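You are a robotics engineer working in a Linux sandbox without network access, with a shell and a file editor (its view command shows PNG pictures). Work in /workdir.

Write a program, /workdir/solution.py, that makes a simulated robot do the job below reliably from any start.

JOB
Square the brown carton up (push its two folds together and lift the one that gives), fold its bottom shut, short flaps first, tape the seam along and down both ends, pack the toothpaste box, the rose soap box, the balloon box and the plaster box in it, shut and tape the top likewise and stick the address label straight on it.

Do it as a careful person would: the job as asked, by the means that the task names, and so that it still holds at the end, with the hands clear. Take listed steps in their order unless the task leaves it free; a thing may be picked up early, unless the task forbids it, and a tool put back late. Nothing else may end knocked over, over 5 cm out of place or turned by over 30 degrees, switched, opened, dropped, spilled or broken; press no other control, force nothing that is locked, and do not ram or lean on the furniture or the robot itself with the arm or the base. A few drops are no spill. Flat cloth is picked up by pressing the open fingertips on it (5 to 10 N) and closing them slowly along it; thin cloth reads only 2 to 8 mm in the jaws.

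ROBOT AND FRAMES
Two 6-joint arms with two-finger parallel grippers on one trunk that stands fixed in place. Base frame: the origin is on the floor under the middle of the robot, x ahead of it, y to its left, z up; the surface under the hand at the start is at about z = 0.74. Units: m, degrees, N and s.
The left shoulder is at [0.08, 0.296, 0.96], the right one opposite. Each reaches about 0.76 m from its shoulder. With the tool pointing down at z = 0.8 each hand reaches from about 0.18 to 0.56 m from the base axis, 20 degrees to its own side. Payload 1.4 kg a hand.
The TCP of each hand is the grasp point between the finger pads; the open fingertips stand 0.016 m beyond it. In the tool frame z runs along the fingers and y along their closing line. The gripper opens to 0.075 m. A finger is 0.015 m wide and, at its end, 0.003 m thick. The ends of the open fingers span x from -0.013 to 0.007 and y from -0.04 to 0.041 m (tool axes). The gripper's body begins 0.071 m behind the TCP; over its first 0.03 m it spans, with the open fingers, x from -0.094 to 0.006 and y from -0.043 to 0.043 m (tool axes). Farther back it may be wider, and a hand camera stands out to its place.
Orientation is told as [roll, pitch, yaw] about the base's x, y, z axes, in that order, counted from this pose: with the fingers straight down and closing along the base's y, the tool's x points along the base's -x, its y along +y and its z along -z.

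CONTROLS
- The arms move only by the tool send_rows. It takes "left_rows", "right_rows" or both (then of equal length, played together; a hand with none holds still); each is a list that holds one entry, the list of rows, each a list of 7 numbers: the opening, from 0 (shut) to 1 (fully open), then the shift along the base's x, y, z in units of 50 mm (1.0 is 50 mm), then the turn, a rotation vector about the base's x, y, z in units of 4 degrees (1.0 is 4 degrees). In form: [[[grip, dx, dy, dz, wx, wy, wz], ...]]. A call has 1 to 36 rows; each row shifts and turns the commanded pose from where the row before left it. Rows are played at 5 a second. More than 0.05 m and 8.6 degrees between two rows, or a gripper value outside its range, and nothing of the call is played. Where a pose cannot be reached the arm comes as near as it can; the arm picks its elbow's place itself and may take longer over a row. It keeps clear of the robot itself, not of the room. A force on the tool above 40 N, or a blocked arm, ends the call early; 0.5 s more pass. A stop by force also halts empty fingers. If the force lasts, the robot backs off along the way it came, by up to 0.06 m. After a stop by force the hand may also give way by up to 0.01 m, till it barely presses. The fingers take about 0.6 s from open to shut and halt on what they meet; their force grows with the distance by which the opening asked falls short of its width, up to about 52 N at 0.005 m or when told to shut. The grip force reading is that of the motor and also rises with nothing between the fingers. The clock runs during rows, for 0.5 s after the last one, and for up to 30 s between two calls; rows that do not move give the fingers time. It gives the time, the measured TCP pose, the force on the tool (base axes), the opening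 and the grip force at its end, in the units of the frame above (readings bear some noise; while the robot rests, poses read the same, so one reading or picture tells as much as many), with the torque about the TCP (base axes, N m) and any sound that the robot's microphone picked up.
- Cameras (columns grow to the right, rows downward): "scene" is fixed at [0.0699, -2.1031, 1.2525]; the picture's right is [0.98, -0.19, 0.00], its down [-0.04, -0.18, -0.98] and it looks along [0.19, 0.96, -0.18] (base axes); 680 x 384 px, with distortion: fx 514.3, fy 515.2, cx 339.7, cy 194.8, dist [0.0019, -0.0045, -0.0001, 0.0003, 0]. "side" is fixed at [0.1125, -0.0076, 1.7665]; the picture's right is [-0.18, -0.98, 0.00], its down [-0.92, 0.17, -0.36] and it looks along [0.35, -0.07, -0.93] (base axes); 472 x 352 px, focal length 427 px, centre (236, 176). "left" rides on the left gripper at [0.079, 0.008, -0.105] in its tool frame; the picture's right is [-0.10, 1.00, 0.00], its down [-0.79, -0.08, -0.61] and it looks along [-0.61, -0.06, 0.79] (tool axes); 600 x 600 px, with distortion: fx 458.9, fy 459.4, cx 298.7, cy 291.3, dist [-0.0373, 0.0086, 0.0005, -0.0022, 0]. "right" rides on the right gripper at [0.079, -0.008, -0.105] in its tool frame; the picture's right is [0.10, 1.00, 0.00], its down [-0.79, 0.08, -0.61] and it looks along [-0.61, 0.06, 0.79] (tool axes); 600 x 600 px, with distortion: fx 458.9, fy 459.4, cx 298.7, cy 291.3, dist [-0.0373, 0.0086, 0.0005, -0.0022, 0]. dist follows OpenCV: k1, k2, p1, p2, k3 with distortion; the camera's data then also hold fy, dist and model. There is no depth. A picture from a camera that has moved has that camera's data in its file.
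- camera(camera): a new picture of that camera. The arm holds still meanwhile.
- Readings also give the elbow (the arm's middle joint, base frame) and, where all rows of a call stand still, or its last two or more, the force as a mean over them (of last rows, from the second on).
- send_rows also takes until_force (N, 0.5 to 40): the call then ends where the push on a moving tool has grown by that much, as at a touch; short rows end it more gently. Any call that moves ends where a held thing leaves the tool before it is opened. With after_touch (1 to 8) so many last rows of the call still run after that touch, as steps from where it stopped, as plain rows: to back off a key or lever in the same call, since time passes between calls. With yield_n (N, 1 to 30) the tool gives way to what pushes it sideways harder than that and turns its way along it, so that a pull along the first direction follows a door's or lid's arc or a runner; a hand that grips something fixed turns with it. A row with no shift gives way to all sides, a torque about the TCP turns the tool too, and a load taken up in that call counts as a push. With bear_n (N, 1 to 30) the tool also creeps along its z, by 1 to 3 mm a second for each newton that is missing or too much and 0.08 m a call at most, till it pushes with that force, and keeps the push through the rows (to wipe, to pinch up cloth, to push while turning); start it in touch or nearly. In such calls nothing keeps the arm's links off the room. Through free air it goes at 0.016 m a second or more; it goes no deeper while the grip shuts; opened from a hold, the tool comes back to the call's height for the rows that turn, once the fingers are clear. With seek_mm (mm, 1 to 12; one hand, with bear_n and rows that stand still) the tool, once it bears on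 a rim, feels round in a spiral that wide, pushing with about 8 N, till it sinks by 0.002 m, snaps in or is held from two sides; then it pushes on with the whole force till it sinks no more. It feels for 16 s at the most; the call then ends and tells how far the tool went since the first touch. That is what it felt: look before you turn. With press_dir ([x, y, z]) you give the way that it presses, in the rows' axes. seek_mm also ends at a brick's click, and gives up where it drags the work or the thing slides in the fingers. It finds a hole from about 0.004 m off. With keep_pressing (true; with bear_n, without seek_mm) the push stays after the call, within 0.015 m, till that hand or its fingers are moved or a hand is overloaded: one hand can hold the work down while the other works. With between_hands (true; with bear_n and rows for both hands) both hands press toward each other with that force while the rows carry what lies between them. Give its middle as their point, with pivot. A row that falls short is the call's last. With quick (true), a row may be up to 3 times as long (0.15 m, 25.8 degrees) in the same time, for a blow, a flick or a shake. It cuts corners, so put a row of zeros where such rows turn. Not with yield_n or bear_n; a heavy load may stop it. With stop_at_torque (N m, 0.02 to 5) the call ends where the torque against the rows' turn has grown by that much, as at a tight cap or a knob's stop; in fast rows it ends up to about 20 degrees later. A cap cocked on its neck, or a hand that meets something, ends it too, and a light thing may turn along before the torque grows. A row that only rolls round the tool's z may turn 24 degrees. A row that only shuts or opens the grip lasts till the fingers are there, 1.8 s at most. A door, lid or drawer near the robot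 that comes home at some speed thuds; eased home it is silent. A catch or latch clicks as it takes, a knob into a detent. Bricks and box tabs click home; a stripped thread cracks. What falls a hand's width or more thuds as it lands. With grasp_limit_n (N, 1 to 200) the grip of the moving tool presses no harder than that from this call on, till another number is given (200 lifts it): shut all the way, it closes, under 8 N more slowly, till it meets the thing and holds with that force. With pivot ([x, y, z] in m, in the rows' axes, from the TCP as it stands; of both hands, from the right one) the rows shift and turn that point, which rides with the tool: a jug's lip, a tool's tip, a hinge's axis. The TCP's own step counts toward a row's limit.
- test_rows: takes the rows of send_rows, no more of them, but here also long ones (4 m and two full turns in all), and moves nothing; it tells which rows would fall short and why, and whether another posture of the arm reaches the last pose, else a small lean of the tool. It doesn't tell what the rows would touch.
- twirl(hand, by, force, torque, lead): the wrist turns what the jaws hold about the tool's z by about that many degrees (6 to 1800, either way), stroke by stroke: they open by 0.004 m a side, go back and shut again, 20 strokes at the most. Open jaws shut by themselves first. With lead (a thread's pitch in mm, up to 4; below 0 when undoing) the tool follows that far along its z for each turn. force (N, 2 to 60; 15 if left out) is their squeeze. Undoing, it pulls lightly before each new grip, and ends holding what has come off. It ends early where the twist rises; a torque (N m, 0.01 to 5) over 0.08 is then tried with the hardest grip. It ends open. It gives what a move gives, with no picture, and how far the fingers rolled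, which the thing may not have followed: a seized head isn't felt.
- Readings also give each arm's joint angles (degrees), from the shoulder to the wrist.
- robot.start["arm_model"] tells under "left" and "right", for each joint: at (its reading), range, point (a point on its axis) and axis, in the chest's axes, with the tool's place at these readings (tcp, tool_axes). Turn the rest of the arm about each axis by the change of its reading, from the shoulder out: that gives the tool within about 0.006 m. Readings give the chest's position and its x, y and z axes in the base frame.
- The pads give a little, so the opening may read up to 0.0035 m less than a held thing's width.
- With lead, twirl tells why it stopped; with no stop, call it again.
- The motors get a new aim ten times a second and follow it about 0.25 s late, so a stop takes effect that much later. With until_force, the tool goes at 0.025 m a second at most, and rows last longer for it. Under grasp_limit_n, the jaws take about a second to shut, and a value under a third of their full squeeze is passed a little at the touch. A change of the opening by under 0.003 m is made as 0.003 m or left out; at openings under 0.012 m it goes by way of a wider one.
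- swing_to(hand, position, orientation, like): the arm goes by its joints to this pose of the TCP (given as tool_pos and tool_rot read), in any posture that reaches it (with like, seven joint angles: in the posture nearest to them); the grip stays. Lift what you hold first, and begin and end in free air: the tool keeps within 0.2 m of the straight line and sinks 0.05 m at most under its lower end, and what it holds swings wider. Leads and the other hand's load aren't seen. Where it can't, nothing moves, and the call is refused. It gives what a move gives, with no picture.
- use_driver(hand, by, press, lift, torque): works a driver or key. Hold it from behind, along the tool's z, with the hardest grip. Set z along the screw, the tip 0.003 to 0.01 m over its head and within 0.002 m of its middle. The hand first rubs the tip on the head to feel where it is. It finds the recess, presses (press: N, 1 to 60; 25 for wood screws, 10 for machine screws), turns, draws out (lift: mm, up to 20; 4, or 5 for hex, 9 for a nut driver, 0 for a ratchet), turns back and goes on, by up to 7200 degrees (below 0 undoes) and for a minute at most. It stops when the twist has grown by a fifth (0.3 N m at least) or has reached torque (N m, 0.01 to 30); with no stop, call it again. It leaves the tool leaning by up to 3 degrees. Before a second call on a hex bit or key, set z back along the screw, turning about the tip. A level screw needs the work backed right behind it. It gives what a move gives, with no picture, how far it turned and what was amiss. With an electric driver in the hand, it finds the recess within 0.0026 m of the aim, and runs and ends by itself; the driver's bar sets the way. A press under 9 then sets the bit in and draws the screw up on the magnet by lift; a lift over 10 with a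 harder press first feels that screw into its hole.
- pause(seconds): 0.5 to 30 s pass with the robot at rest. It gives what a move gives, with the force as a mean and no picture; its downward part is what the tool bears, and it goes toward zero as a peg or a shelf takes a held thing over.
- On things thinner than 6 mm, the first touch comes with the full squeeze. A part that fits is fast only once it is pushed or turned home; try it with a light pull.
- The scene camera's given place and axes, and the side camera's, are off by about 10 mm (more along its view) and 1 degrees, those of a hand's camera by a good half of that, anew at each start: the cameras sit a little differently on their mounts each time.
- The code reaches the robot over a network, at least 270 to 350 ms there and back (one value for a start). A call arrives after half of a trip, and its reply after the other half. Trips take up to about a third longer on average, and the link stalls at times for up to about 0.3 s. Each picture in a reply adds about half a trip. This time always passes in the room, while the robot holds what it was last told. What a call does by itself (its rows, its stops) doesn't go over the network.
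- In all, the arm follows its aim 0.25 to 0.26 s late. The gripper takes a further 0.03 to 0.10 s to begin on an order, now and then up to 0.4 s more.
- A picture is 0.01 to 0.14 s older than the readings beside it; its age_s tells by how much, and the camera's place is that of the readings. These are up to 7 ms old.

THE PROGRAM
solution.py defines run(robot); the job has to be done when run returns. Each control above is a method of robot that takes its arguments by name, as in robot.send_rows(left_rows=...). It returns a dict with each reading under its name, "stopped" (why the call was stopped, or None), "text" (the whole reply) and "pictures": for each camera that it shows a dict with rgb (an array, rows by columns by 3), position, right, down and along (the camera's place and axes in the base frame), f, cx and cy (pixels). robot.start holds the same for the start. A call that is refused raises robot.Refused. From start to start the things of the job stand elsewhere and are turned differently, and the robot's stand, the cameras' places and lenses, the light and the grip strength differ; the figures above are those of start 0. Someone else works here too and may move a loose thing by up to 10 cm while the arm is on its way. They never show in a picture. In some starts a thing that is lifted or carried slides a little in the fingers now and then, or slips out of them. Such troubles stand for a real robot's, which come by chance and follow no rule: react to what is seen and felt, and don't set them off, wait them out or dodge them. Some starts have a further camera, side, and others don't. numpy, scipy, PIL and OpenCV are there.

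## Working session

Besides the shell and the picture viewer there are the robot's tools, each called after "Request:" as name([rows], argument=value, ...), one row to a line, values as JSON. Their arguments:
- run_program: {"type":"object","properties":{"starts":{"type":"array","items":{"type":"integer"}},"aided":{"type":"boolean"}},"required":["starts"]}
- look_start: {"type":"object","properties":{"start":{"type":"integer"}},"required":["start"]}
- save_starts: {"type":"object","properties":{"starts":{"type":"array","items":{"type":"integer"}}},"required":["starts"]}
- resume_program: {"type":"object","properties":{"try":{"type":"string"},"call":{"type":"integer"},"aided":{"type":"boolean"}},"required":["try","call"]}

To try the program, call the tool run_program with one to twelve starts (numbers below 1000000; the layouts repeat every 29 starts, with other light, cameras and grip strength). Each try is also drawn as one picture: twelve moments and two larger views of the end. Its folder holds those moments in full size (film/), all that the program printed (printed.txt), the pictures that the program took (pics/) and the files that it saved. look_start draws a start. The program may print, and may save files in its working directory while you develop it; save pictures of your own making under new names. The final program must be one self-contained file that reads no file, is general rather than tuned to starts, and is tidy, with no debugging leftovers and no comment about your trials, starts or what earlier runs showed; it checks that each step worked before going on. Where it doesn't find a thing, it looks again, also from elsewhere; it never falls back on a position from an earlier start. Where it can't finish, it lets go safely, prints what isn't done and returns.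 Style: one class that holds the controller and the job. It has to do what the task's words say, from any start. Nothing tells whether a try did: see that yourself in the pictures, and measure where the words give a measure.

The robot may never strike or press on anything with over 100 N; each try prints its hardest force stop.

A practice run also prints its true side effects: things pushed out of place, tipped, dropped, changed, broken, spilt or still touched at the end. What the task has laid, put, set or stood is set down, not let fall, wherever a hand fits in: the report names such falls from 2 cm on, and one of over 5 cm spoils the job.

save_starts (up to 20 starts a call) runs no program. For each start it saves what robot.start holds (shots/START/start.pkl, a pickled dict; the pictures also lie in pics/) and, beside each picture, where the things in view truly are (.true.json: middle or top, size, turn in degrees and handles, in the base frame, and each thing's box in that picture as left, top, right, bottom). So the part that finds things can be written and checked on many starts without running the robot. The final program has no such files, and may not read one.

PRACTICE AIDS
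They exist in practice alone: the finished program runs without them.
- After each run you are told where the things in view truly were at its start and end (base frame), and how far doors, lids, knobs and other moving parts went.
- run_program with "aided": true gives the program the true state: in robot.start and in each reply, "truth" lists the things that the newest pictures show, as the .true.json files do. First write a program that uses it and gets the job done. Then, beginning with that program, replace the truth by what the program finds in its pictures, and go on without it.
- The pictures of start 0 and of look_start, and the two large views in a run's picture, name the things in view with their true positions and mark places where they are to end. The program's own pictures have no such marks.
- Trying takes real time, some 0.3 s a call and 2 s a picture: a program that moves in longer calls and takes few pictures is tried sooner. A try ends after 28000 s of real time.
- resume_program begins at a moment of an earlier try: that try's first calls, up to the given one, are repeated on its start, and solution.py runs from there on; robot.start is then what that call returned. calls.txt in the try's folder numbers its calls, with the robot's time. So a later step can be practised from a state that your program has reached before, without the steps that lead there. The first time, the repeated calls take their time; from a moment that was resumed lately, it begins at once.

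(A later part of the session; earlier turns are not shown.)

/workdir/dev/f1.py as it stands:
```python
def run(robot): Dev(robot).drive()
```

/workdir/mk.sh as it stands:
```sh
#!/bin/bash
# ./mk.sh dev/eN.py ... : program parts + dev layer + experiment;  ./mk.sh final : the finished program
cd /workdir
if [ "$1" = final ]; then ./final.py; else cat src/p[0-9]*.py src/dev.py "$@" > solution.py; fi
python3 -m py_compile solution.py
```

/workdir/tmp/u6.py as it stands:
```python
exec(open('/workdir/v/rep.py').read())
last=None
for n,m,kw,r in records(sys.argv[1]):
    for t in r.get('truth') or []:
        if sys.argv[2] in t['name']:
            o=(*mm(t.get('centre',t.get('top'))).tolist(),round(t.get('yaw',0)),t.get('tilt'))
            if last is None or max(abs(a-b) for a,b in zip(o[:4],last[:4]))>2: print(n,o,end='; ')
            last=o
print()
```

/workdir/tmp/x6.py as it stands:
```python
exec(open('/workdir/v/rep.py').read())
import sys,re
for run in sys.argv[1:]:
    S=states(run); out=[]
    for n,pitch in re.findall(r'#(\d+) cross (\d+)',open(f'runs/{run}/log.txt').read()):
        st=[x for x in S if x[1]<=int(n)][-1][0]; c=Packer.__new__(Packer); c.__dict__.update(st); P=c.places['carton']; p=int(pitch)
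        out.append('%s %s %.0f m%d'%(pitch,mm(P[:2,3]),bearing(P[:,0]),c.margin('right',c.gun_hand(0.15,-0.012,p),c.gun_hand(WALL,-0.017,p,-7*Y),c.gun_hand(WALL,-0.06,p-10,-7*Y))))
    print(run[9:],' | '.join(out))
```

```bash
cd /workdir; grep -v "^     \|carton \[\|roll \[" runs/099_start77/log.txt | cut -c1-150 | head -50; python3 tmp/u6.py 099_start77 "tape gun" | cut -c1-420; tail -5 runs/099_start77/printed.txt | cut -c1-300
```

```text
== 12 tape the top #523 t1237
   #525 tape gun [ 493 -531] 99 err [ 3 -1]-1.1 sd 1.0 0.5 n 48 ev 0.86
   #527 tape gun [ 488 -530] 100 err [-2  0]-0.2 sd 0.4 0.2 n 61 ev 0.90
   #527 confirm tape gun 0.85 49.351921838694324 [-5  2] 1.0
   #532 tape gun [ 424 -516] 103 err [-6 29]-9.7 sd 1.0 0.4 n 26 ev 0.34
   #532 tape gun [ 431 -546] 91 err [ 1 -1]-21.6 sd 0.7 0.5 n 101 ev 0.43
   #532 tape gun [ 428 -548] 113 err [-2 -3]-0.1 sd 0.7 0.3 n 137 ev 0.88
   #532 tape gun [ 420 -509] 104 err [-10  36]-9.4 sd 1.2 0.5 n 27 ev 0.24
   #534 tape gun [ 426 -549] 112 err [-4 -4]0.1 sd 1.2 0.6 n 15 ev 1.00
   #534 confirm tape gun 0.92 15.0 [-1 -1] -0.8
   !! #538 reach right -13 [ 463 -679  880] [-43  73  13  76  99  23]
   #543 on its nose l tip[ 328  426 1048] F[0 0 1] w75 r tip[ 462 -458 1001] F[ 0  0 -2] w22 tape:[ 526 -441  883]y0t62
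   #551 tape gun [ 389 -451] -2 err [ 0 -2]0.6 sd 0.4 0.2 n 246 ev 0.94
   #551 tape gun [ 389 -444] 16 err [0 5]19.5 sd 0.6 0.4 n 103 ev 0.68
   #551 tape gun [ 416 -466] -2 err [ 27 -17]0.5 sd 1.8 0.6 n 26 ev 0.48
   #551 tape gun [ 361 -464] -1 err [-28 -15]1.7 sd 1.1 0.5 n 37 ev 0.73
   #553 tape gun [ 392 -450] -2 err [ 3 -1]1.3 sd 0.8 0.2 n 61 ev 0.95
   #553 confirm tape gun 0.95 54.61071626639661 [3 1] 0.7
   #564 tape gun [ 423 -623] 41 err [-1 -3]-0.0 sd 0.4 0.2 n 123 ev 0.95
   #572 confirm carton 1.00 382.23570185067484 [0 0] 0.1
   #575 drag [ 3 -9] [ 1 -8]
   #576 drag [1 0] [0 1]
   #584 tape gun [ 420 -622] 40 err [-4 -2]-1.1 sd 0.3 0.3 n 21 ev 1.00
   #584 confirm tape gun 0.99 21.0 [-3  0] -1.0
   #591 gauge [-6 -2  4] [-0.2 -0.3 -0.1] n 62 ev 0.75
   #596 astride l tip[ 456 -136  839] F[-4  2 22] w69 r tip[ 499 -312  984] F[-1  0 -3] w22 bbf:90 btf:90 ftf:90 ltf:90 rbf:90 rtf:90
   #597 cross 82 [25. 33. 60. 15.] 28
   #626 gauge [ 6  0 -2] [-0.5  2.3  0.1] n 44 ev 0.69
   #652 tape gun [ 424 -623] 40 err [-3 -1]-0.2 sd 0.3 0.2 n 156 ev 0.94
   #658 tape left [ 90  91  94  98 104 105 120 107 104]
   #660 tape right [111 114 114 117 114 116  87  84  79]
== 13 peel the label off #660 t1564
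   #666 label [651 255] -26 err [0 0]-0.4 sd 0.3 0.3 n 105 ev 0.92
   #669 label [649 255] -26 err [-2  0]-0.4 sd 0.5 0.3 n 64 ev 0.94
   #669 confirm label 0.94 56.92412724171353 [-2  0] -0.0
== 14 lay it on the carton #677 t1605
== 15 press it down #686 t1627
   #691 label [0 2] -0.03760966289886452 64
== 16 put the tape gun back #691 t1643
   #693 tape gun [ 425 -623] 40 err [-2 -1]0.3 sd 0.3 0.2 n 130 ev 0.91
   #695 tape gun [ 426 -621] 40 err [-1  1]-0.2 sd 0.7 0.1 n 69 ev 0.95
   #695 confirm tape gun 0.94 62.20399968434727 [1 3] -0.5
   #706 tape gun [ 616 -449] 24 err [-3 -2]-0.9 sd 0.4 0.2 n 126 ev 0.96
== 17 take the hands away #706 t1672
done
0 (490, -530, 789, 100, 90); 528 (431, -543, 767, 113, 175); 537 (430, -546, 767, 113, 176); 538 (427, -540, 787, 112, 169); 539 (399, -582, 898, 111, 99); 541 (521, -438, 937, 1, 62); 542 (526, -441, 883, 0, 61); 545 (388, -444, 772, -1, 6); 546 (389, -449, 769, -3, 0); 557 (392, -452, 830, -2, 0); 558 (425, -623, 832, 40, 1); 559 (425, -622, 808, 40, 1); 560 (424, -620, 770, 40, 1); 588 (428, -624, 828, 41, 0); 589
   #523 tape gun [ 509 -551] 79 err ? sd 0.7 0.7 n 62 ev 0.58
   #523 tape gun [ 506 -549] 104 err ? sd 0.8 0.6 n 60 ev 0.55
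   #523 tape gun [ 487 -532] 100 err ? sd 0.6 0.3 n 212 ev 0.91
   #523 tape gun [ 489 -522] 105 err ? sd 0.9 0.8 n 134 ev 0.56
done
```

```bash
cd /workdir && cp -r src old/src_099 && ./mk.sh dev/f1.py
```

```text
(no output)
```

Request:
run_program(starts=[87,88,90,96,97,98,101,102,103,107], aided=true)

```text
start 87: the program ran to its end; ended at 1532 s after 658 calls; force stops 0; side effects: none; picture: runs/100_start87/film.png
truly, at the start (base frame, m): brown carton middle [0.502, 0.022, 0.742], turned -89.0 degrees; toothpaste box middle [0.342, 0.232, 0.756], turned -73.0 degrees; brown carton inside top [0.457, 0.021, 0.828], turned -89.0 degrees; rose soap box middle [0.446, 0.234, 0.755], turned -101.0 degrees; balloon box middle [0.358, 0.373, 0.758], turned -102.0 degrees; plaster box middle [0.464, -0.362, 0.753], turned -76.0 degrees; address label middle [0.596, 0.235, 0.815], turned -59.0 degrees; brown carton left bottom flap middle [0.411, 0.055, 0.749], turned to 0.0 degrees (shut 90.0, open 0.0); brown carton front bottom flap middle [0.408, 0.02, 0.742], turned to 0.0 degrees (shut 90.0, open 0.0); brown carton left wall middle [0.501, 0.057, 0.749], turned to 2.0 degrees (shut 90.0, open 0.0); brown carton back bottom flap middle [0.412, -0.15, 0.752], turned to 0.0 degrees (shut 90.0, open 0.0); label feeder middle [0.619, 0.249, 0.777], turned -59.0 degrees; brown carton right bottom flap middle [0.416, -0.185, 0.745], turned to -0.0 degrees (shut 90.0, open 0.0); brown carton left top flap middle [0.591, 0.059, 0.749], turned to 0.0 degrees (shut 90.0, open 0.0); brown carton front top flap middle [0.595, 0.024, 0.742], turned to 0.0 degrees (shut 90.0, open 0.0); brown carton back wall middle [0.505, -0.148, 0.752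], turned to 178.0 degrees (shut 90.0, open 0.0)
truly, at the end (base frame, m): brown carton middle [0.544, -0.124, 0.792], turned -88.0 degrees; address label middle [0.42, -0.132, 0.846], turned -177.0 degrees; brown carton right top flap middle [0.461, -0.207, 0.839], turned to 90.0 degrees (shut 90.0, open 0.0); blue tape gun middle [0.471, -0.485, 0.769], turned -14.0 degrees; brown carton right wall middle [0.463, -0.25, 0.792], turned to 90.0 degrees (shut 90.0, open 0.0); brown carton back top flap middle [0.414, -0.13, 0.843], turned to 90.3 degrees (shut 90.0, open 0.0); brown carton back wall middle [0.371, -0.132, 0.792], turned to 90.0 degrees (shut 90.0, open 0.0); brown carton front top flap middle [0.501, -0.126, 0.843], turned to 90.2 degrees (shut 90.0, open 0.0); label feeder middle [0.619, 0.249, 0.777], turned -59.0 degrees
truly, parts that move: brown carton left bottom flap turns from 90 (shut) to 0 (open) degrees: 0 at the start, 0 to 131.2 on the way, 89.7 at the end; brown carton front bottom flap turns from 90 (shut) to 0 (open) degrees: 0 at the start, -1 to 90.3 on the way, 90 at the end; brown carton left wall turns from 90 (shut) to 0 (open) degrees: 2 at the start, 2 to 135 on the way, 90 at the end; brown carton back bottom flap turns from 90 (shut) to 0 (open) degrees: 0 at the start, -6.1 to 90.3 on the way, 90 at the end; brown carton right bottom flap turns from 90 (shut) to 0 (open) degrees: -0 at the start, -0.1 to 132.5 on the way, 89.7 at the end; brown carton left top flap turns from 90 (shut) to 0 (open) degrees: 0 at the start, 0 to 132.6 on the way, 90 at the end; brown carton front top flap turns from 90 (shut) to 0 (open) degrees: 0 at the start, -0.9 to 90.3 on the way, 90.2 at the end; brown carton back wall turns from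 90 (shut) to 0 (open) degrees: 178 at the start, 45 to 178 on the way, 90 at the end
done

start 88: the program ran to its end; ended at 1616 s after 690 calls; force stops 0; side effects: none; picture: runs/100_start88/film.png
truly, at the start (base frame, m): brown carton middle [0.516, 0.106, 0.742], turned -81.0 degrees; toothpaste box middle [0.383, 0.313, 0.756], turned 67.0 degrees; brown carton inside top [0.472, 0.099, 0.828], turned -81.0 degrees; rose soap box middle [0.494, 0.371, 0.755], turned 114.0 degrees; balloon box middle [0.538, 0.529, 0.758], turned -38.0 degrees; plaster box middle [0.38, -0.24, 0.753], turned -81.0 degrees; address label middle [0.617, 0.338, 0.815], turned -95.0 degrees; brown carton back bottom flap middle [0.449, -0.076, 0.752], turned to 0.0 degrees (shut 90.0, open 0.0); brown carton front bottom flap middle [0.423, 0.092, 0.742], turned to 0.0 degrees (shut 90.0, open 0.0); brown carton left bottom flap middle [0.422, 0.127, 0.749], turned to 0.0 degrees (shut 90.0, open 0.0); brown carton right bottom flap middle [0.458, -0.111, 0.745], turned to -0.0 degrees (shut 90.0, open 0.0); brown carton back wall middle [0.542, -0.062, 0.752], turned to 178.0 degrees (shut 90.0, open 0.0); brown carton left wall middle [0.511, 0.14, 0.749], turned to 2.0 degrees (shut 90.0, open 0.0); brown carton right wall middle [0.547, -0.097, 0.745], turned to 2.0 degrees (shut 90.0, open 0.0); brown carton back top flap middle [0.634, -0.048, 0.752], turned to 0.0 degrees (shut 90.0, open 0.0); brown carton front top flap middle [0.609, 0.12, 0.742], turned to 0.0 degrees (shut 90.0, open 0.0)
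truly, at the end (base frame, m): address label middle [0.412, -0.115, 0.845], turned -179.0 degrees; brown carton right top flap middle [0.454, -0.193, 0.839], turned to 90.0 degrees (shut 90.0, open 0.0); brown carton right wall middle [0.456, -0.237, 0.792], turned to 89.0 degrees (shut 90.0, open 0.0); brown carton back top flap middle [0.408, -0.117, 0.843], turned to 90.3 degrees (shut 90.0, open 0.0); brown carton back wall middle [0.365, -0.119, 0.792], turned to 91.0 degrees (shut 90.0, open 0.0); brown carton front top flap middle [0.495, -0.112, 0.843], turned to 90.2 degrees (shut 90.0, open 0.0); blue tape gun middle [0.574, -0.326, 0.769], turned 7.0 degrees; label feeder middle [0.643, 0.336, 0.777], turned -95.0 degrees
truly, parts that move: brown carton back bottom flap turns from 90 (shut) to 0 (open) degrees: 0 at the start, -6 to 90.3 on the way, 90 at the end; brown carton front bottom flap turns from 90 (shut) to 0 (open) degrees: 0 at the start, 0 to 90.3 on the way, 90 at the end; brown carton left bottom flap turns from 90 (shut) to 0 (open) degrees: 0 at the start, 0 to 130.7 on the way, 89.7 at the end; brown carton right bottom flap turns from 90 (shut) to 0 (open) degrees: -0 at the start, -0.1 to 134 on the way, 89.7 at the end; brown carton back wall turns from 90 (shut) to 0 (open) degrees: 178 at the start, 45 to 178 on the way, 91 at the end; brown carton left wall turns from 90 (shut) to 0 (open) degrees: 2 at the start, 2 to 135 on the way, 89 at the end; brown carton right wall turns from 90 (shut) to 0 (open) degrees: 2 at the start, 2 to 135 on the way, 89 at the end; brown carton back top flap turns from 90 (shut) to 0 (open) degrees: 0 at the start, -5.1 to 90.3 on the way, 90.3 at the end
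done

start 90: the program ran to its end; ended at 1634 s after 682 calls; force stops 0; side effects: none; picture: runs/100_start90/film.png
truly, at the start (base frame, m): brown carton middle [0.45, -0.005, 0.742], turned -90.0 degrees; toothpaste box middle [0.31, 0.191, 0.756], turned 104.0 degrees; brown carton inside top [0.405, -0.005, 0.828], turned -90.0 degrees; rose soap box middle [0.419, 0.245, 0.755], turned 168.0 degrees; balloon box middle [0.351, 0.367, 0.758], turned 138.0 degrees; plaster box middle [0.335, -0.37, 0.753], turned -93.0 degrees; address label middle [0.535, 0.24, 0.815], turned -90.0 degrees; label feeder middle [0.561, 0.24, 0.777], turned -90.0 degrees; brown carton left bottom flap middle [0.36, 0.03, 0.749], turned to 0.0 degrees (shut 90.0, open 0.0); brown carton left wall middle [0.45, 0.03, 0.749], turned to 2.0 degrees (shut 90.0, open 0.0); blue tape gun middle [0.484, -0.441, 0.769], turned 10.0 degrees; brown carton front bottom flap middle [0.356, -0.005, 0.742], turned to 0.0 degrees (shut 90.0, open 0.0); brown carton right bottom flap middle [0.36, -0.21, 0.745], turned to -0.0 degrees (shut 90.0, open 0.0); brown carton left top flap middle [0.54, 0.03, 0.749], turned to 0.0 degrees (shut 90.0, open 0.0); brown carton back bottom flap middle [0.356, -0.175, 0.752], turned to 0.0 degrees (shut 90.0, open 0.0); brown carton front top flap middle [0.544, -0.005, 0.742], turned to 0.0 degrees (shut 90.0, open 0.0)
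truly, at the end (base frame, m): address label middle [0.42, -0.127, 0.845], turned -176.0 degrees; brown carton right top flap middle [0.463, -0.201, 0.839], turned to 90.0 degrees (shut 90.0, open 0.0); blue tape gun middle [0.484, -0.44, 0.769], turned 11.0 degrees; brown carton right wall middle [0.465, -0.244, 0.792], turned to 89.6 degrees (shut 90.0, open 0.0); brown carton back top flap middle [0.414, -0.126, 0.843], turned to 90.3 degrees (shut 90.0, open 0.0); brown carton back wall middle [0.371, -0.129, 0.792], turned to 90.4 degrees (shut 90.0, open 0.0); label feeder middle [0.561, 0.24, 0.777], turned -90.0 degrees; brown carton front top flap middle [0.501, -0.119, 0.843], turned to 90.2 degrees (shut 90.0, open 0.0)
truly, parts that move: brown carton left bottom flap turns from 90 (shut) to 0 (open) degrees: 0 at the start, 0 to 130.6 on the way, 89.7 at the end; brown carton left wall turns from 90 (shut) to 0 (open) degrees: 2 at the start, 2 to 135 on the way, 89.6 at the end; brown carton front bottom flap turns from 90 (shut) to 0 (open) degrees: 0 at the start, -0.8 to 90.3 on the way, 90 at the end; brown carton right bottom flap turns from 90 (shut) to 0 (open) degrees: -0 at the start, -0.1 to 130.7 on the way, 89.7 at the end; brown carton left top flap turns from 90 (shut) to 0 (open) degrees: 0 at the start, 0 to 128 on the way, 90 at the end; brown carton back bottom flap turns from 90 (shut) to 0 (open) degrees: 0 at the start, -9.9 to 90.3 on the way, 90 at the end; brown carton front top flap turns from 90 (shut) to 0 (open) degrees: 0 at the start, -1.2 to 90.3 on the way, 90.2 at the end; brown carton right wall turns from 90 (shut) to 0 (open) degrees: 2 at the start, 2 to 135 on the way, 89.6 at the end
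done

start 96: the program ran to its end; ended at 1383 s after 598 calls; force stops 0; side effects: none; picture: runs/100_start96/film.png
truly, at the start (base frame, m): brown carton middle [0.435, 0.044, 0.742], turned -76.0 degrees; toothpaste box middle [0.381, 0.448, 0.756], turned 45.0 degrees; brown carton inside top [0.391, 0.033, 0.828], turned -76.0 degrees; rose soap box middle [0.475, 0.243, 0.755], turned -157.0 degrees; balloon box middle [0.502, 0.429, 0.758], turned 176.0 degrees; plaster box middle [0.443, -0.361, 0.753], turned -83.0 degrees; address label middle [0.603, 0.273, 0.815], turned -94.0 degrees; brown carton front bottom flap middle [0.344, 0.021, 0.742], turned to 0.0 degrees (shut 90.0, open 0.0); brown carton back bottom flap middle [0.386, -0.144, 0.752], turned to 0.0 degrees (shut 90.0, open 0.0); brown carton left bottom flap middle [0.339, 0.056, 0.749], turned to 0.0 degrees (shut 90.0, open 0.0); brown carton right bottom flap middle [0.399, -0.177, 0.745], turned to -0.0 degrees (shut 90.0, open 0.0); brown carton back wall middle [0.477, -0.12, 0.752], turned to 178.0 degrees (shut 90.0, open 0.0); brown carton left wall middle [0.426, 0.078, 0.749], turned to 2.0 degrees (shut 90.0, open 0.0); brown carton right wall middle [0.486, -0.154, 0.745], turned to 2.0 degrees (shut 90.0, open 0.0); brown carton front top flap middle [0.525, 0.068, 0.742], turned to 0.0 degrees (shut 90.0, open 0.0); brown carton back top flap middle [0.568, -0.097, 0.752], turned to 0.0 degrees (shut 90.0, open 0.0)
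truly, at the end (base frame, m): address label middle [0.423, -0.118, 0.845], turned -176.0 degrees; brown carton right top flap middle [0.466, -0.2, 0.839], turned to 90.0 degrees (shut 90.0, open 0.0); brown carton right wall middle [0.47, -0.243, 0.792], turned to 89.2 degrees (shut 90.0, open 0.0); blue tape gun middle [0.542, -0.379, 0.769], turned 31.0 degrees; brown carton back top flap middle [0.417, -0.126, 0.843], turned to 90.3 degrees (shut 90.0, open 0.0); brown carton back wall middle [0.374, -0.129, 0.792], turned to 90.8 degrees (shut 90.0, open 0.0); brown carton front top flap middle [0.504, -0.117, 0.843], turned to 90.3 degrees (shut 90.0, open 0.0); label feeder middle [0.629, 0.271, 0.777], turned -94.0 degrees
truly, parts that move: brown carton front bottom flap turns from 90 (shut) to 0 (open) degrees: 0 at the start, -0.8 to 90.3 on the way, 90 at the end; brown carton back bottom flap turns from 90 (shut) to 0 (open) degrees: 0 at the start, -9.1 to 90.3 on the way, 90 at the end; brown carton left bottom flap turns from 90 (shut) to 0 (open) degrees: 0 at the start, 0 to 128.6 on the way, 89.7 at the end; brown carton right bottom flap turns from 90 (shut) to 0 (open) degrees: -0 at the start, -0.1 to 129.4 on the way, 89.7 at the end; brown carton back wall turns from 90 (shut) to 0 (open) degrees: 178 at the start, 45 to 178 on the way, 90.8 at the end; brown carton left wall turns from 90 (shut) to 0 (open) degrees: 2 at the start, 2 to 135 on the way, 89.2 at the end; brown carton right wall turns from 90 (shut) to 0 (open) degrees: 2 at the start, 2 to 135 on the way, 89.2 at the end; brown carton front top flap turns from 90 (shut) to 0 (open) degrees: 0 at the start, -1.3 to 90.3 on the way, 90.3 at the end
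done

start 97: the program ran to its end; ended at 1609 s after 700 calls; force stops 0; side effects: none; picture: runs/100_start97/film.png
truly, at the start (base frame, m): brown carton middle [0.483, 0.148, 0.742], turned -85.0 degrees; toothpaste box middle [0.41, 0.369, 0.756], turned 103.0 degrees; brown carton inside top [0.438, 0.144, 0.828], turned -85.0 degrees; rose soap box middle [0.519, 0.344, 0.755], turned -51.0 degrees; balloon box middle [0.436, 0.506, 0.758], turned -56.0 degrees; plaster box middle [0.471, -0.193, 0.753], turned -78.0 degrees; address label middle [0.651, 0.356, 0.815], turned -95.0 degrees; brown carton back bottom flap middle [0.404, -0.029, 0.752], turned to 0.0 degrees (shut 90.0, open 0.0); brown carton right bottom flap middle [0.411, -0.064, 0.745], turned to -0.0 degrees (shut 90.0, open 0.0); brown carton front bottom flap middle [0.389, 0.14, 0.742], turned to 0.0 degrees (shut 90.0, open 0.0); brown carton left bottom flap middle [0.39, 0.175, 0.749], turned to 0.0 degrees (shut 90.0, open 0.0); brown carton back wall middle [0.497, -0.021, 0.752], turned to 178.0 degrees (shut 90.0, open 0.0); brown carton right wall middle [0.5, -0.056, 0.745], turned to 2.0 degrees (shut 90.0, open 0.0); brown carton left wall middle [0.48, 0.183, 0.749], turned to 2.0 degrees (shut 90.0, open 0.0); brown carton back top flap middle [0.591, -0.013, 0.752], turned to 0.0 degrees (shut 90.0, open 0.0); brown carton right top flap middle [0.59, -0.048, 0.745], turned to -0.0 degrees (shut 90.0, open 0.0)
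truly, at the end (base frame, m): brown carton middle [0.521, -0.082, 0.792], turned -85.0 degrees; address label middle [0.393, -0.093, 0.845], turned -176.0 degrees; brown carton right top flap middle [0.441, -0.168, 0.839], turned to 90.0 degrees (shut 90.0, open 0.0); brown carton right wall middle [0.445, -0.211, 0.792], turned to 89.7 degrees (shut 90.0, open 0.0); brown carton back top flap middle [0.391, -0.093, 0.843], turned to 90.3 degrees (shut 90.0, open 0.0); blue tape gun middle [0.537, -0.292, 0.769], turned -5.0 degrees; brown carton back wall middle [0.348, -0.097, 0.792], turned to 90.3 degrees (shut 90.0, open 0.0); brown carton right bottom flap middle [0.441, -0.168, 0.745], turned to 89.7 degrees (shut 90.0, open 0.0); label feeder middle [0.677, 0.354, 0.777], turned -95.0 degrees; brown carton front top flap middle [0.478, -0.085, 0.843], turned to 90.2 degrees (shut 90.0, open 0.0)
truly, parts that move: brown carton back bottom flap turns from 90 (shut) to 0 (open) degrees: 0 at the start, -6.6 to 90.3 on the way, 90 at the end; brown carton right bottom flap turns from 90 (shut) to 0 (open) degrees: -0 at the start, -0.1 to 130.5 on the way, 89.7 at the end; brown carton front bottom flap turns from 90 (shut) to 0 (open) degrees: 0 at the start, -0.3 to 90.3 on the way, 90 at the end; brown carton left bottom flap turns from 90 (shut) to 0 (open) degrees: 0 at the start, 0 to 127.6 on the way, 89.7 at the end; brown carton back wall turns from 90 (shut) to 0 (open) degrees: 178 at the start, 45 to 178 on the way, 90.3 at the end; brown carton right wall turns from 90 (shut) to 0 (open) degrees: 2 at the start, 2 to 135 on the way, 89.7 at the end; brown carton left wall turns from 90 (shut) to 0 (open) degrees: 2 at the start, 2 to 135 on the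 way, 89.7 at the end; brown carton back top flap turns from 90 (shut) to 0 (open) degrees: 0 at the start, -4.3 to 90.3 on the way, 90.3 at the end
done

start 98: the program ran to its end; ended at 1443 s after 615 calls; force stops 0; side effects: none; picture: runs/100_start98/film.png
truly, at the start (base frame, m): brown carton middle [0.471, 0.157, 0.742], turned -72.0 degrees; toothpaste box middle [0.441, 0.538, 0.756], turned -126.0 degrees; brown carton inside top [0.428, 0.143, 0.828], turned -72.0 degrees; rose soap box middle [0.527, 0.372, 0.755], turned -98.0 degrees; balloon box middle [0.685, 0.5, 0.758], turned 23.0 degrees; plaster box middle [0.529, -0.199, 0.753], turned -103.0 degrees; address label middle [0.694, 0.359, 0.815], turned -114.0 degrees; brown carton back bottom flap middle [0.433, -0.034, 0.752], turned to 0.0 degrees (shut 90.0, open 0.0); brown carton left bottom flap middle [0.375, 0.163, 0.749], turned to 0.0 degrees (shut 90.0, open 0.0); brown carton right bottom flap middle [0.448, -0.066, 0.745], turned to -0.0 degrees (shut 90.0, open 0.0); brown carton front bottom flap middle [0.382, 0.128, 0.742], turned to 0.0 degrees (shut 90.0, open 0.0); brown carton left wall middle [0.46, 0.19, 0.749], turned to 2.0 degrees (shut 90.0, open 0.0); brown carton back wall middle [0.523, -0.005, 0.752], turned to 178.0 degrees (shut 90.0, open 0.0); brown carton right wall middle [0.534, -0.039, 0.745], turned to 2.0 degrees (shut 90.0, open 0.0); brown carton left top flap middle [0.546, 0.217, 0.749], turned to 0.0 degrees (shut 90.0, open 0.0); brown carton front top flap middle [0.56, 0.185, 0.742], turned to 0.0 degrees (shut 90.0, open 0.0)
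truly, at the end (base frame, m): brown carton middle [0.557, -0.106, 0.792], turned -87.0 degrees; address label middle [0.429, -0.114, 0.846], turned -175.0 degrees; brown carton right top flap middle [0.475, -0.191, 0.839], turned to 90.0 degrees (shut 90.0, open 0.0); brown carton right wall middle [0.477, -0.234, 0.792], turned to 89.6 degrees (shut 90.0, open 0.0); brown carton back top flap middle [0.427, -0.115, 0.843], turned to 90.3 degrees (shut 90.0, open 0.0); brown carton back wall middle [0.384, -0.118, 0.792], turned to 90.4 degrees (shut 90.0, open 0.0); blue tape gun middle [0.6, -0.324, 0.769], turned 7.0 degrees; brown carton front top flap middle [0.514, -0.109, 0.843], turned to 90.2 degrees (shut 90.0, open 0.0)
truly, parts that move: brown carton back bottom flap turns from 90 (shut) to 0 (open) degrees: 0 at the start, -7.1 to 90.3 on the way, 90 at the end; brown carton left bottom flap turns from 90 (shut) to 0 (open) degrees: 0 at the start, 0 to 131 on the way, 89.7 at the end; brown carton right bottom flap turns from 90 (shut) to 0 (open) degrees: -0 at the start, -0.1 to 133 on the way, 89.7 at the end; brown carton front bottom flap turns from 90 (shut) to 0 (open) degrees: 0 at the start, -1.3 to 90.3 on the way, 90 at the end; brown carton left wall turns from 90 (shut) to 0 (open) degrees: 2 at the start, 2 to 135 on the way, 89.6 at the end; brown carton back wall turns from 90 (shut) to 0 (open) degrees: 178 at the start, 45 to 178 on the way, 90.4 at the end; brown carton right wall turns from 90 (shut) to 0 (open) degrees: 2 at the start, 2 to 135 on the way, 89.6 at the end; brown carton left top flap turns from 90 (shut) to 0 (open) degrees: 0 at the start, 0 to 131.8 on the way, 90 at the end
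done

start 101: the program ran to its end; ended at 1910 s after 835 calls; force stops 0; side effects: none; picture: runs/100_start101/film.png
truly, at the start (base frame, m): brown carton middle [0.445, 0.116, 0.742], turned -95.0 degrees; toothpaste box middle [0.283, 0.354, 0.756], turned -90.0 degrees; brown carton inside top [0.401, 0.12, 0.828], turned -95.0 degrees; rose soap box middle [0.363, 0.302, 0.755], turned -176.0 degrees; balloon box middle [0.361, 0.451, 0.758], turned 78.0 degrees; plaster box middle [0.328, -0.231, 0.753], turned -86.0 degrees; address label middle [0.49, 0.421, 0.815], turned -97.0 degrees; brown carton back bottom flap middle [0.336, -0.044, 0.752], turned to 0.0 degrees (shut 90.0, open 0.0); brown carton right bottom flap middle [0.336, -0.08, 0.745], turned to -0.0 degrees (shut 90.0, open 0.0); brown carton front bottom flap middle [0.352, 0.125, 0.742], turned to 0.0 degrees (shut 90.0, open 0.0); brown carton back wall middle [0.429, -0.053, 0.752], turned to 178.0 degrees (shut 90.0, open 0.0); brown carton left bottom flap middle [0.359, 0.159, 0.749], turned to 0.0 degrees (shut 90.0, open 0.0); brown carton right wall middle [0.426, -0.088, 0.745], turned to 2.0 degrees (shut 90.0, open 0.0); brown carton left wall middle [0.449, 0.151, 0.749], turned to 2.0 degrees (shut 90.0, open 0.0); brown carton back top flap middle [0.523, -0.062, 0.752], turned to 0.0 degrees (shut 90.0, open 0.0); brown carton front top flap middle [0.539, 0.107, 0.742], turned to 0.0 degrees (shut 90.0, open 0.0)
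truly, at the end (base frame, m): brown carton middle [0.546, -0.036, 0.792], turned -85.0 degrees; address label middle [0.419, -0.045, 0.845], turned -175.0 degrees; label feeder middle [0.516, 0.419, 0.777], turned -97.0 degrees; blue tape gun middle [0.464, -0.277, 0.769], turned 0.0 degrees; brown carton right top flap middle [0.466, -0.123, 0.839], turned to 90.0 degrees (shut 90.0, open 0.0); brown carton right wall middle [0.471, -0.166, 0.792], turned to 89.4 degrees (shut 90.0, open 0.0); brown carton back top flap middle [0.416, -0.049, 0.843], turned to 90.2 degrees (shut 90.0, open 0.0)
truly, parts that move: brown carton back bottom flap turns from 90 (shut) to 0 (open) degrees: 0 at the start, -8.2 to 90.3 on the way, 90 at the end; brown carton right bottom flap turns from 90 (shut) to 0 (open) degrees: -0 at the start, -0.1 to 130.8 on the way, 89.7 at the end; brown carton front bottom flap turns from 90 (shut) to 0 (open) degrees: 0 at the start, -0.9 to 90.3 on the way, 90 at the end; brown carton back wall turns from 90 (shut) to 0 (open) degrees: 178 at the start, 45 to 178 on the way, 90.6 at the end; brown carton left bottom flap turns from 90 (shut) to 0 (open) degrees: 0 at the start, 0 to 130.3 on the way, 89.7 at the end; brown carton right wall turns from 90 (shut) to 0 (open) degrees: 2 at the start, 2 to 135 on the way, 89.4 at the end; brown carton left wall turns from 90 (shut) to 0 (open) degrees: 2 at the start, 2 to 135 on the way, 89.4 at the end; brown carton back top flap turns from 90 (shut) to 0 (open) degrees: 0 at the start, -1.3 to 90.3 on the way, 90.2 at the end
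done

start 102: the program ran to its end; ended at 1512 s after 635 calls; force stops 0; side effects: none; picture: runs/100_start102/film.png
truly, at the start (base frame, m): brown carton middle [0.437, 0.085, 0.742], turned -92.0 degrees; toothpaste box middle [0.37, 0.298, 0.756], turned -88.0 degrees; brown carton inside top [0.392, 0.087, 0.828], turned -92.0 degrees; rose soap box middle [0.462, 0.295, 0.755], turned -83.0 degrees; balloon box middle [0.615, 0.505, 0.758], turned -173.0 degrees; plaster box middle [0.4, -0.263, 0.753], turned -94.0 degrees; address label middle [0.577, 0.325, 0.815], turned -71.0 degrees; brown carton back bottom flap middle [0.337, -0.081, 0.752], turned to 0.0 degrees (shut 90.0, open 0.0); brown carton right bottom flap middle [0.34, -0.116, 0.745], turned to -0.0 degrees (shut 90.0, open 0.0); brown carton back wall middle [0.431, -0.084, 0.752], turned to 178.0 degrees (shut 90.0, open 0.0); brown carton front bottom flap middle [0.343, 0.089, 0.742], turned to 0.0 degrees (shut 90.0, open 0.0); brown carton right wall middle [0.43, -0.12, 0.745], turned to 2.0 degrees (shut 90.0, open 0.0); brown carton left bottom flap middle [0.348, 0.124, 0.749], turned to 0.0 degrees (shut 90.0, open 0.0); brown carton left wall middle [0.438, 0.12, 0.749], turned to 2.0 degrees (shut 90.0, open 0.0); brown carton back top flap middle [0.525, -0.088, 0.752], turned to 0.0 degrees (shut 90.0, open 0.0); brown carton right top flap middle [0.52, -0.123, 0.745], turned to -0.0 degrees (shut 90.0, open 0.0)
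truly, at the end (base frame, m): brown carton middle [0.565, -0.116, 0.792], turned -88.0 degrees; address label middle [0.439, -0.121, 0.845], turned -177.0 degrees; brown carton right top flap middle [0.481, -0.199, 0.839], turned to 90.0 degrees (shut 90.0, open 0.0); brown carton right wall middle [0.482, -0.242, 0.792], turned to 89.7 degrees (shut 90.0, open 0.0); blue tape gun middle [0.532, -0.391, 0.769], turned 10.0 degrees; brown carton back top flap middle [0.434, -0.122, 0.843], turned to 90.3 degrees (shut 90.0, open 0.0); label feeder middle [0.601, 0.334, 0.777], turned -71.0 degrees; brown carton back wall middle [0.391, -0.124, 0.792], turned to 90.3 degrees (shut 90.0, open 0.0); brown carton front top flap middle [0.521, -0.118, 0.843], turned to 90.2 degrees (shut 90.0, open 0.0)
truly, parts that move: brown carton back bottom flap turns from 90 (shut) to 0 (open) degrees: 0 at the start, -7.2 to 90.3 on the way, 90 at the end; brown carton right bottom flap turns from 90 (shut) to 0 (open) degrees: -0 at the start, -0.1 to 130.5 on the way, 89.7 at the end; brown carton back wall turns from 90 (shut) to 0 (open) degrees: 178 at the start, 45 to 178 on the way, 90.3 at the end; brown carton front bottom flap turns from 90 (shut) to 0 (open) degrees: 0 at the start, -0.4 to 90.3 on the way, 90 at the end; brown carton right wall turns from 90 (shut) to 0 (open) degrees: 2 at the start, 2 to 135 on the way, 89.7 at the end; brown carton left bottom flap turns from 90 (shut) to 0 (open) degrees: 0 at the start, 0 to 129.5 on the way, 89.7 at the end; brown carton left wall turns from 90 (shut) to 0 (open) degrees: 2 at the start, 2 to 135 on the way, 89.7 at the end; brown carton back top flap turns from 90 (shut) to 0 (open) degrees: 0 at the start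, -5.2 to 90.3 on the way, 90.3 at the end
done

start 103: the program ran to its end; ended at 1538 s after 658 calls; force stops 0; side effects: none; picture: runs/100_start103/film.png
truly, at the start (base frame, m): brown carton middle [0.462, -0.055, 0.742], turned -78.0 degrees; toothpaste box middle [0.29, 0.231, 0.756], turned -101.0 degrees; brown carton inside top [0.419, -0.064, 0.828], turned -78.0 degrees; rose soap box middle [0.281, 0.093, 0.755], turned -126.0 degrees; balloon box middle [0.396, 0.215, 0.758], turned 3.0 degrees; plaster box middle [0.312, -0.293, 0.753], turned -99.0 degrees; address label middle [0.498, 0.211, 0.815], turned -77.0 degrees; brown carton front bottom flap middle [0.371, -0.074, 0.742], turned to 0.0 degrees (shut 90.0, open 0.0); brown carton left bottom flap middle [0.367, -0.039, 0.749], turned to 0.0 degrees (shut 90.0, open 0.0); brown carton back bottom flap middle [0.405, -0.24, 0.752], turned to 0.0 degrees (shut 90.0, open 0.0); label feeder middle [0.524, 0.217, 0.777], turned -77.0 degrees; brown carton right bottom flap middle [0.415, -0.274, 0.745], turned to -0.0 degrees (shut 90.0, open 0.0); brown carton left wall middle [0.455, -0.021, 0.749], turned to 2.0 degrees (shut 90.0, open 0.0); brown carton back wall middle [0.496, -0.222, 0.752], turned to 178.0 degrees (shut 90.0, open 0.0); brown carton right wall middle [0.504, -0.256, 0.745], turned to 2.0 degrees (shut 90.0, open 0.0); brown carton left top flap middle [0.544, -0.003, 0.749], turned to 0.0 degrees (shut 90.0, open 0.0)
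truly, at the end (base frame, m): brown carton middle [0.557, -0.115, 0.792], turned -84.0 degrees; address label middle [0.433, -0.125, 0.845], turned -174.0 degrees; blue tape gun middle [0.417, -0.536, 0.769], turned 22.0 degrees; brown carton right top flap middle [0.478, -0.202, 0.839], turned to 90.0 degrees (shut 90.0, open 0.0); brown carton right wall middle [0.483, -0.245, 0.792], turned to 89.8 degrees (shut 90.0, open 0.0); brown carton back top flap middle [0.427, -0.128, 0.843], turned to 90.3 degrees (shut 90.0, open 0.0); label feeder middle [0.524, 0.217, 0.777], turned -77.0 degrees; brown carton back wall middle [0.384, -0.132, 0.792], turned to 90.2 degrees (shut 90.0, open 0.0); brown carton front top flap middle [0.514, -0.119, 0.843], turned to 90.2 degrees (shut 90.0, open 0.0)
truly, parts that move: brown carton front bottom flap turns from 90 (shut) to 0 (open) degrees: 0 at the start, -0.9 to 90.3 on the way, 90 at the end; brown carton left bottom flap turns from 90 (shut) to 0 (open) degrees: 0 at the start, 0 to 130.5 on the way, 89.7 at the end; brown carton back bottom flap turns from 90 (shut) to 0 (open) degrees: 0 at the start, -10.5 to 90.3 on the way, 90 at the end; brown carton right bottom flap turns from 90 (shut) to 0 (open) degrees: -0 at the start, -0.1 to 131.5 on the way, 89.7 at the end; brown carton left wall turns from 90 (shut) to 0 (open) degrees: 2 at the start, 2 to 135 on the way, 89.8 at the end; brown carton back wall turns from 90 (shut) to 0 (open) degrees: 178 at the start, 45 to 178 on the way, 90.2 at the end; brown carton right wall turns from 90 (shut) to 0 (open) degrees: 2 at the start, 2 to 135 on the way, 89.8 at the end; brown carton left top flap turns from 90 (shut) to 0 (open) degrees: 0 at the start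, 0 to 132.4 on the way, 90 at the end
done

start 107: the program ran to its end; ended at 1528 s after 633 calls; force stops 0; side effects: none; picture: runs/100_start107/film.png
truly, at the start (base frame, m): brown carton middle [0.522, 0.073, 0.742], turned -96.0 degrees; toothpaste box middle [0.454, 0.426, 0.756], turned -92.0 degrees; brown carton inside top [0.477, 0.078, 0.828], turned -96.0 degrees; rose soap box middle [0.356, 0.263, 0.755], turned -94.0 degrees; balloon box middle [0.352, 0.421, 0.758], turned -65.0 degrees; plaster box middle [0.323, -0.295, 0.753], turned -102.0 degrees; address label middle [0.556, 0.299, 0.815], turned -56.0 degrees; brown carton back bottom flap middle [0.411, -0.086, 0.752], turned to 0.0 degrees (shut 90.0, open 0.0); brown carton right bottom flap middle [0.411, -0.121, 0.745], turned to -0.0 degrees (shut 90.0, open 0.0); brown carton front bottom flap middle [0.428, 0.083, 0.742], turned to 0.0 degrees (shut 90.0, open 0.0); brown carton left bottom flap middle [0.436, 0.118, 0.749], turned to 0.0 degrees (shut 90.0, open 0.0); brown carton back wall middle [0.504, -0.096, 0.752], turned to 178.0 degrees (shut 90.0, open 0.0); brown carton right wall middle [0.501, -0.131, 0.745], turned to 2.0 degrees (shut 90.0, open 0.0); brown carton left wall middle [0.525, 0.108, 0.749], turned to 2.0 degrees (shut 90.0, open 0.0); brown carton back top flap middle [0.598, -0.105, 0.752], turned to 0.0 degrees (shut 90.0, open 0.0); blue tape gun middle [0.498, -0.299, 0.769], turned 3.0 degrees
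truly, at the end (base frame, m): brown carton middle [0.554, -0.072, 0.792], turned -85.0 degrees; address label middle [0.427, -0.084, 0.845], turned -174.0 degrees; brown carton right top flap middle [0.473, -0.16, 0.839], turned to 90.0 degrees (shut 90.0, open 0.0); blue tape gun middle [0.503, -0.299, 0.769], turned 4.0 degrees; brown carton right wall middle [0.478, -0.203, 0.792], turned to 88.8 degrees (shut 90.0, open 0.0); label feeder middle [0.577, 0.313, 0.777], turned -56.0 degrees; brown carton back top flap middle [0.424, -0.087, 0.843], turned to 90.2 degrees (shut 90.0, open 0.0); brown carton back wall middle [0.381, -0.091, 0.792], turned to 91.2 degrees (shut 90.0, open 0.0); brown carton front top flap middle [0.511, -0.076, 0.843], turned to 90.2 degrees (shut 90.0, open 0.0)
truly, parts that move: brown carton back bottom flap turns from 90 (shut) to 0 (open) degrees: 0 at the start, -6.5 to 90.3 on the way, 90 at the end; brown carton right bottom flap turns from 90 (shut) to 0 (open) degrees: -0 at the start, -0.1 to 130.9 on the way, 89.7 at the end; brown carton front bottom flap turns from 90 (shut) to 0 (open) degrees: 0 at the start, -0.2 to 90.3 on the way, 90 at the end; brown carton left bottom flap turns from 90 (shut) to 0 (open) degrees: 0 at the start, 0 to 130.9 on the way, 89.7 at the end; brown carton back wall turns from 90 (shut) to 0 (open) degrees: 178 at the start, 45 to 178 on the way, 91.2 at the end; brown carton right wall turns from 90 (shut) to 0 (open) degrees: 2 at the start, 2 to 135 on the way, 88.8 at the end; brown carton left wall turns from 90 (shut) to 0 (open) degrees: 2 at the start, 2 to 135 on the way, 88.8 at the end; brown carton back top flap turns from 90 (shut) to 0 (open) degrees: 0 at the start, -2.3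 to 90.3 on the way, 90.2 at the end
done
```

```bash
cd /workdir; grep -H "Trying\|STOP\|leant\|hardest" runs/100_start*/log.txt | sed 's/runs.100_start//; s/.log.txt//' | cut -c1-170; for f in runs/100_start*/log.txt; do echo ${f:14:3} $(grep -h "cross" $f | sed 's/.*cross \([0-9]*\).*\] \(.*\)/\1:\2/') $(grep -h "tape left\|tape right" $f | sed 's/.*tape \(.\).*\[\(.*\)\]/\1 \2/' | awk '{m=999; for(i=2;i<=NF;i++) if($i<m) m=$i; printf "%s%d ",$1,m}') rips $(grep -c "roll \[136 -36" $f); done; python3 tmp/x6.py $(ls runs | grep '^100_start')
```

```text
101:Trying to tape the bottom: the roller has left the seam.
101:   STOP #583 stopped in row 17 (right hand): the held thing left the tool; the commanded pose is now the measured one
101:Trying to pack the plaster box: stopped in row 17 (right hand): the held thing left the tool; the commanded pose is now the measured one.
103:   STOP #36 stopped in row 15 (left hand): the held thing left the tool; the commanded pose is now the measured one
103:Trying to make room: stopped in row 15 (left hand): the held thing left the tool; the commanded pose is now the measured one.
103:   STOP #574 stopped in row 9 (right hand): the held thing left the tool; the commanded pose is now the measured one
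103:Trying to tape the top: stopped in row 9 (right hand): the held thing left the tool; the commanded pose is now the measured one.
87:Trying to tape the bottom: the roller has left the seam.
97:   STOP #518 stopped in row 4 (right hand): the held thing left the tool; the commanded pose is now the measured one
97:Trying to tape the top: stopped in row 4 (right hand): the held thing left the tool; the commanded pose is now the measured one.
97:Trying to peel the label off: the label has been moved.
101 91:31 86:27 91:28 78:30 l10 l5 l7 l7 l85 r103 l95 r113 rips 6
102 91:30 74:22 l84 r42 l80 r18 r63 rips 4
103 91:32 91:35 l100 r20 r108 l42 r51 rips 2
107 86:27 82:24 l22 l91 r52 l45 r76 rips 2
87/ 82:17 86:26 82:27 l1 l1 l23 l100 r88 l21 l86 r76 rips 2
88/ 78:26 91:30 78:26 l5 l3 l47 r67 l57 r70 rips 3
90/ 91:31 82:26 78:26 l86 r41 l109 r95 rips 3
96/ 91:31 86:31 l93 r93 l59 r96 rips 2
97/ 91:29 78:23 l74 r91 l21 l80 r97 rips 4
98/ 91:30 74:23 l95 r51 l88 r44 rips 2
101 91 [ 457 -120] 4 m21 | 86 [ 460 -126] 6 m20 | 91 [ 464 -133] 5 m16 | 78 [ 460 -115] 4 m18
102 91 [ 459 -123] 4 m18 | 74 [ 458 -115] 3 m16
103 91 [ 461 -126] 5 m19 | 91 [ 461 -125] 6 m21
107 86 [ 459 -119] 4 m16 | 82 [ 462 -118] 3 m14
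87 82 [ 461 -119] 3 m10 | 86 [ 456 -120] 3 m15 | 82 [ 459 -117] 4 m16
88 78 [ 463 -122] 5 m16 | 91 [ 468 -125] 4 m18 | 78 [ 461 -117] 2 m15
90 91 [ 460 -121] 4 m18 | 82 [ 460 -119] 4 m15 | 78 [ 463 -124] 4 m17
96 91 [ 458 -120] 5 m20 | 86 [ 457 -120] 5 m18
97 91 [ 460 -130] 4 m17 | 78 [ 460 -118] 3 m15
98 91 [ 461 -123] 5 m17 | 74 [ 460 -115] 3 m14
```

```bash
cd /workdir && show(){ awk '/roll \[150 -12\]/{p=1} /roll \[160 -50\]|Trying/{if(p)print; p=0; next} p' runs/100_start$1/log.txt | grep -v "carton \[\|roll \[148\|roll \[150" | sed 's/  */ /g; s/ roll//; s/ miss//' | cut -c1-95 | head -$2; echo; }; show 87 14; show 88 8; show 101 34; show 90 10
```

```text
 #302 gauge [7 0 5] [0.4 1.4 0. ] n 78 ev 0.68
 #307 [142 -17] [ 0 0 -1] [ 2 4 -7] true [ -1 143 -19] C[5 5]0.5
 #309 [136 -17] [-2 -4 1] [ 2 12 -5] rip true [ -1 136 -18] C[5 5]0.5
 #311 [136 -36] [-2 -4 5] [ 0 11 -4] rip true [ 0 136 -30] C[5 5]0.5
 #313 [136 -60] [ 0 -5 2] [ 1 11 -4] rip true [ 2 136 -59] C[5 5]0.5
 #315 [160 -50] [ 4 1 -1] [ 1 2 -5] true [ 5 161 -51] C[5 5]0.5
 #575 gauge [6 1 0] [-1.5 3.8 0.5] n 72 ev 0.74
 #580 [142 -17] [-1 -1 2] [ 1 4 -5] true [ 6 142 -15] C[5 4]0.7
 #582 [136 -17] [-2 -3 0] [-1 7 -3] rip true [ 8 137 -16] C[5 4]0.7
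 #584 [136 -36] [-1 -3 5] [-2 2 -2] rip true [ 8 137 -29] C[5 4]0.7
 #586 [136 -60] [ 0 -4 0] [ 0 10 -4] rip, snap, rip true [ 9 136 -59] C[5 4]0.7
 #588 [160 -50] [ 2 0 -2] [-2 -3 -2] true [ 12 160 -50] C[5 4]0.7

 #254 gauge [ 4 1 -3] [0.7 7.1 0.6] n 36 ev 0.60
 #259 [142 -17] [-1 2 -1] [ 1 1 -4] true [ 12 145 -17] C[ 9 -3]-0.7
 #261 [136 -17] [-3 -4 1] [ 2 12 -4] rip true [ 11 136 -16] C[ 9 -3]-0.7
 #263 [136 -36] [ 0 -5 4] [ 0 9 -3] rip true [ 15 136 -32] C[ 9 -3]-0.7
 #265 [136 -60] [ 3 -6 8] [ 0 11 -4] true [ 17 137 -53] C[ 9 -3]-0.7
 #267 [160 -50] [ 1 -1 -1] [-1 -1 -4] true [ 14 159 -52] C[ 9 -3]-0.5
 #334 gauge [ 2 0 -3] [0.8 2.7 0.2] n 51 ev 0.74
 #339 [142 -17] [ 0 -1 0] [ 0 -1 -3] true [ 3 144 -21] C[11 2]-0.3

 #242 gauge [5 3 5] [ 1.9 -1.5 1.2] n 107 ev 0.86
 #247 [142 -17] [-2 0 1] [ 1 4 -5] true [-11 144 -8] C[ 2 -4]-0.1
 #249 [136 -17] [-3 -5 1] [-2 1 -5] rip true [ -9 136 -7] C[ 2 -4]-0.1
 #251 [136 -36] [ 0 -5 8] [ 0 9 -5] true [ -8 136 -18] C[ 2 -4]-0.1
 #253 [160 -17] [ 3 0 -5] [-2 -5 -3] true [ 8 159 -12] C[ 2 -4]-0.1
 #257 [142 -17] [ 1 1 -1] [ 1 3 -5] true [ 4 145 -9] C[ 2 -4]-0.1
 #259 [136 -17] [-3 -4 1] [-2 3 -3] true [ 2 136 -5] C[ 2 -4]-0.1
 #261 [136 -36] [ 0 -4 9] [ 1 12 -4] true [ 4 137 -18] C[ 2 -4]-0.1
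 #263 [160 -17] [ 7 0 -6] [-1 -3 -3] true [-13 162 -14] C[ 2 -4]-0.1
 #267 [142 -17] [-1 0 -3] [ 1 4 -4] true [-21 145 -10] C[ 2 -4]-0.1
 #269 [136 -17] [-4 -4 2] [ 1 12 -5] true [-22 137 -6] C[ 2 -4]-0.1
 #271 [136 -36] [-12 -17 35] [ 0 4 -1] true [-32 126 10] C[ 2 -4]-0.1
Trying to tape the bottom: theer has left the seam.
 #354 gauge [ 8 -1 -3] [0.9 5.1 0.5] n 57 ev 0.64
 #359 [142 -17] [-1 1 -1] [ 0 3 -5] true [ 13 143 -19] C[ 4 -5]-0.5
 #361 [136 -17] [-1 -3 -1] [ 0 10 -3] rip true [ 14 136 -19] C[ 4 -5]-0.5
 #363 [136 -36] [ 0 -3 6] [ 0 8 -5] rip true [ 14 136 -30] C[ 4 -5]-0.5
 #365 [136 -60] [ 1 -4 1] [-1 8 -4] true [ 16 136 -60] C[ 4 -5]-0.5
 #367 [160 -50] [ 2 -2 -3] [ 0 -1 -2] true [ 16 158 -52] C[ 4 -5]-0.5
 #434 gauge [ 7 -2 2] [ 0.1 3. -0.1] n 52 ev 0.76
 #439 [142 -17] [ 0 1 -1] [ 1 2 -5] true [ 1 146 -21] C[ 3 -2]-0.2
 #441 [136 -17] [-6 -6 1] [-3 2 -4] rip true [ -2 136 -17] C[ 3 -2]-0.2
 #443 [136 -36] [-2 -6 5] [-2 2 -3] rip true [ 1 137 -34] C[ 4 -2]0.0
 #445 [136 -60] [-1 -6 2] [ 0 9 -5] rip true [ 3 137 -61] C[ 4 -2]0.0
 #447 [160 -50] [ 6 0 -1] [ 0 0 -2] true [ 8 163 -53] C[ 4 -2]0.0
 #741 gauge [ 3 2 -3] [1.9 2.3 0.9] n 42 ev 0.65
 #746 [142 -17] [-1 -1 0] [ 2 5 -5] true [ 1 145 -18] C[ 5 -1]-0.2
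 #748 [136 -17] [-3 -6 2] [ 0 8 -5] rip true [ 0 136 -14] C[ 5 -1]-0.2
 #750 [136 -36] [-2 -6 5] [-1 2 -3] rip true [ 2 135 -31] C[ 5 -1]-0.2
 #752 [136 -60] [-1 -8 1] [ 0 8 -5] rip, snap, rip true [ 2 136 -58] C[ 5 -1]-0.2
 #754 [160 -50] [ 4 1 -1] [-2 -4 -2] true [ 8 163 -51] C[ 5 -1]-0.2

 #265 gauge [6 0 1] [0.6 1.8 0.6] n 40 ev 0.73
 #270 [142 -17] [-1 -1 -1] [ 2 3 -5] true [ 1 141 -17] C[9 0]-0.1
 #272 [136 -17] [-2 -3 0] [ 0 11 -4] rip true [ 1 137 -17] C[9 0]-0.1
 #274 [136 -36] [ 0 -3 6] [-1 10 -4] rip true [ 2 136 -31] C[9 0]-0.1
 #276 [136 -60] [-1 -3 2] [ 0 6 -6] rip true [ 2 136 -59] C[9 0]-0.1
 #278 [160 -50] [ 3 0 -4] [-2 -3 -3] true [ 6 159 -52] C[9 0]-0.1
 #523 gauge [4 1 0] [1.5 2.3 0.2] n 64 ev 0.62
 #528 [142 -17] [-1 -1 -1] [ 2 4 -7] true [ 0 144 -19] C[10 2]-0.5
 #530 [136 -17] [-5 -7 2] [-2 0 -3] rip true [ -2 135 -16] C[10 2]-0.5
 #532 [136 -36] [-2 -7 7] [ 0 8 -3] rip true [ 1 136 -32] C[10 2]-0.5
```

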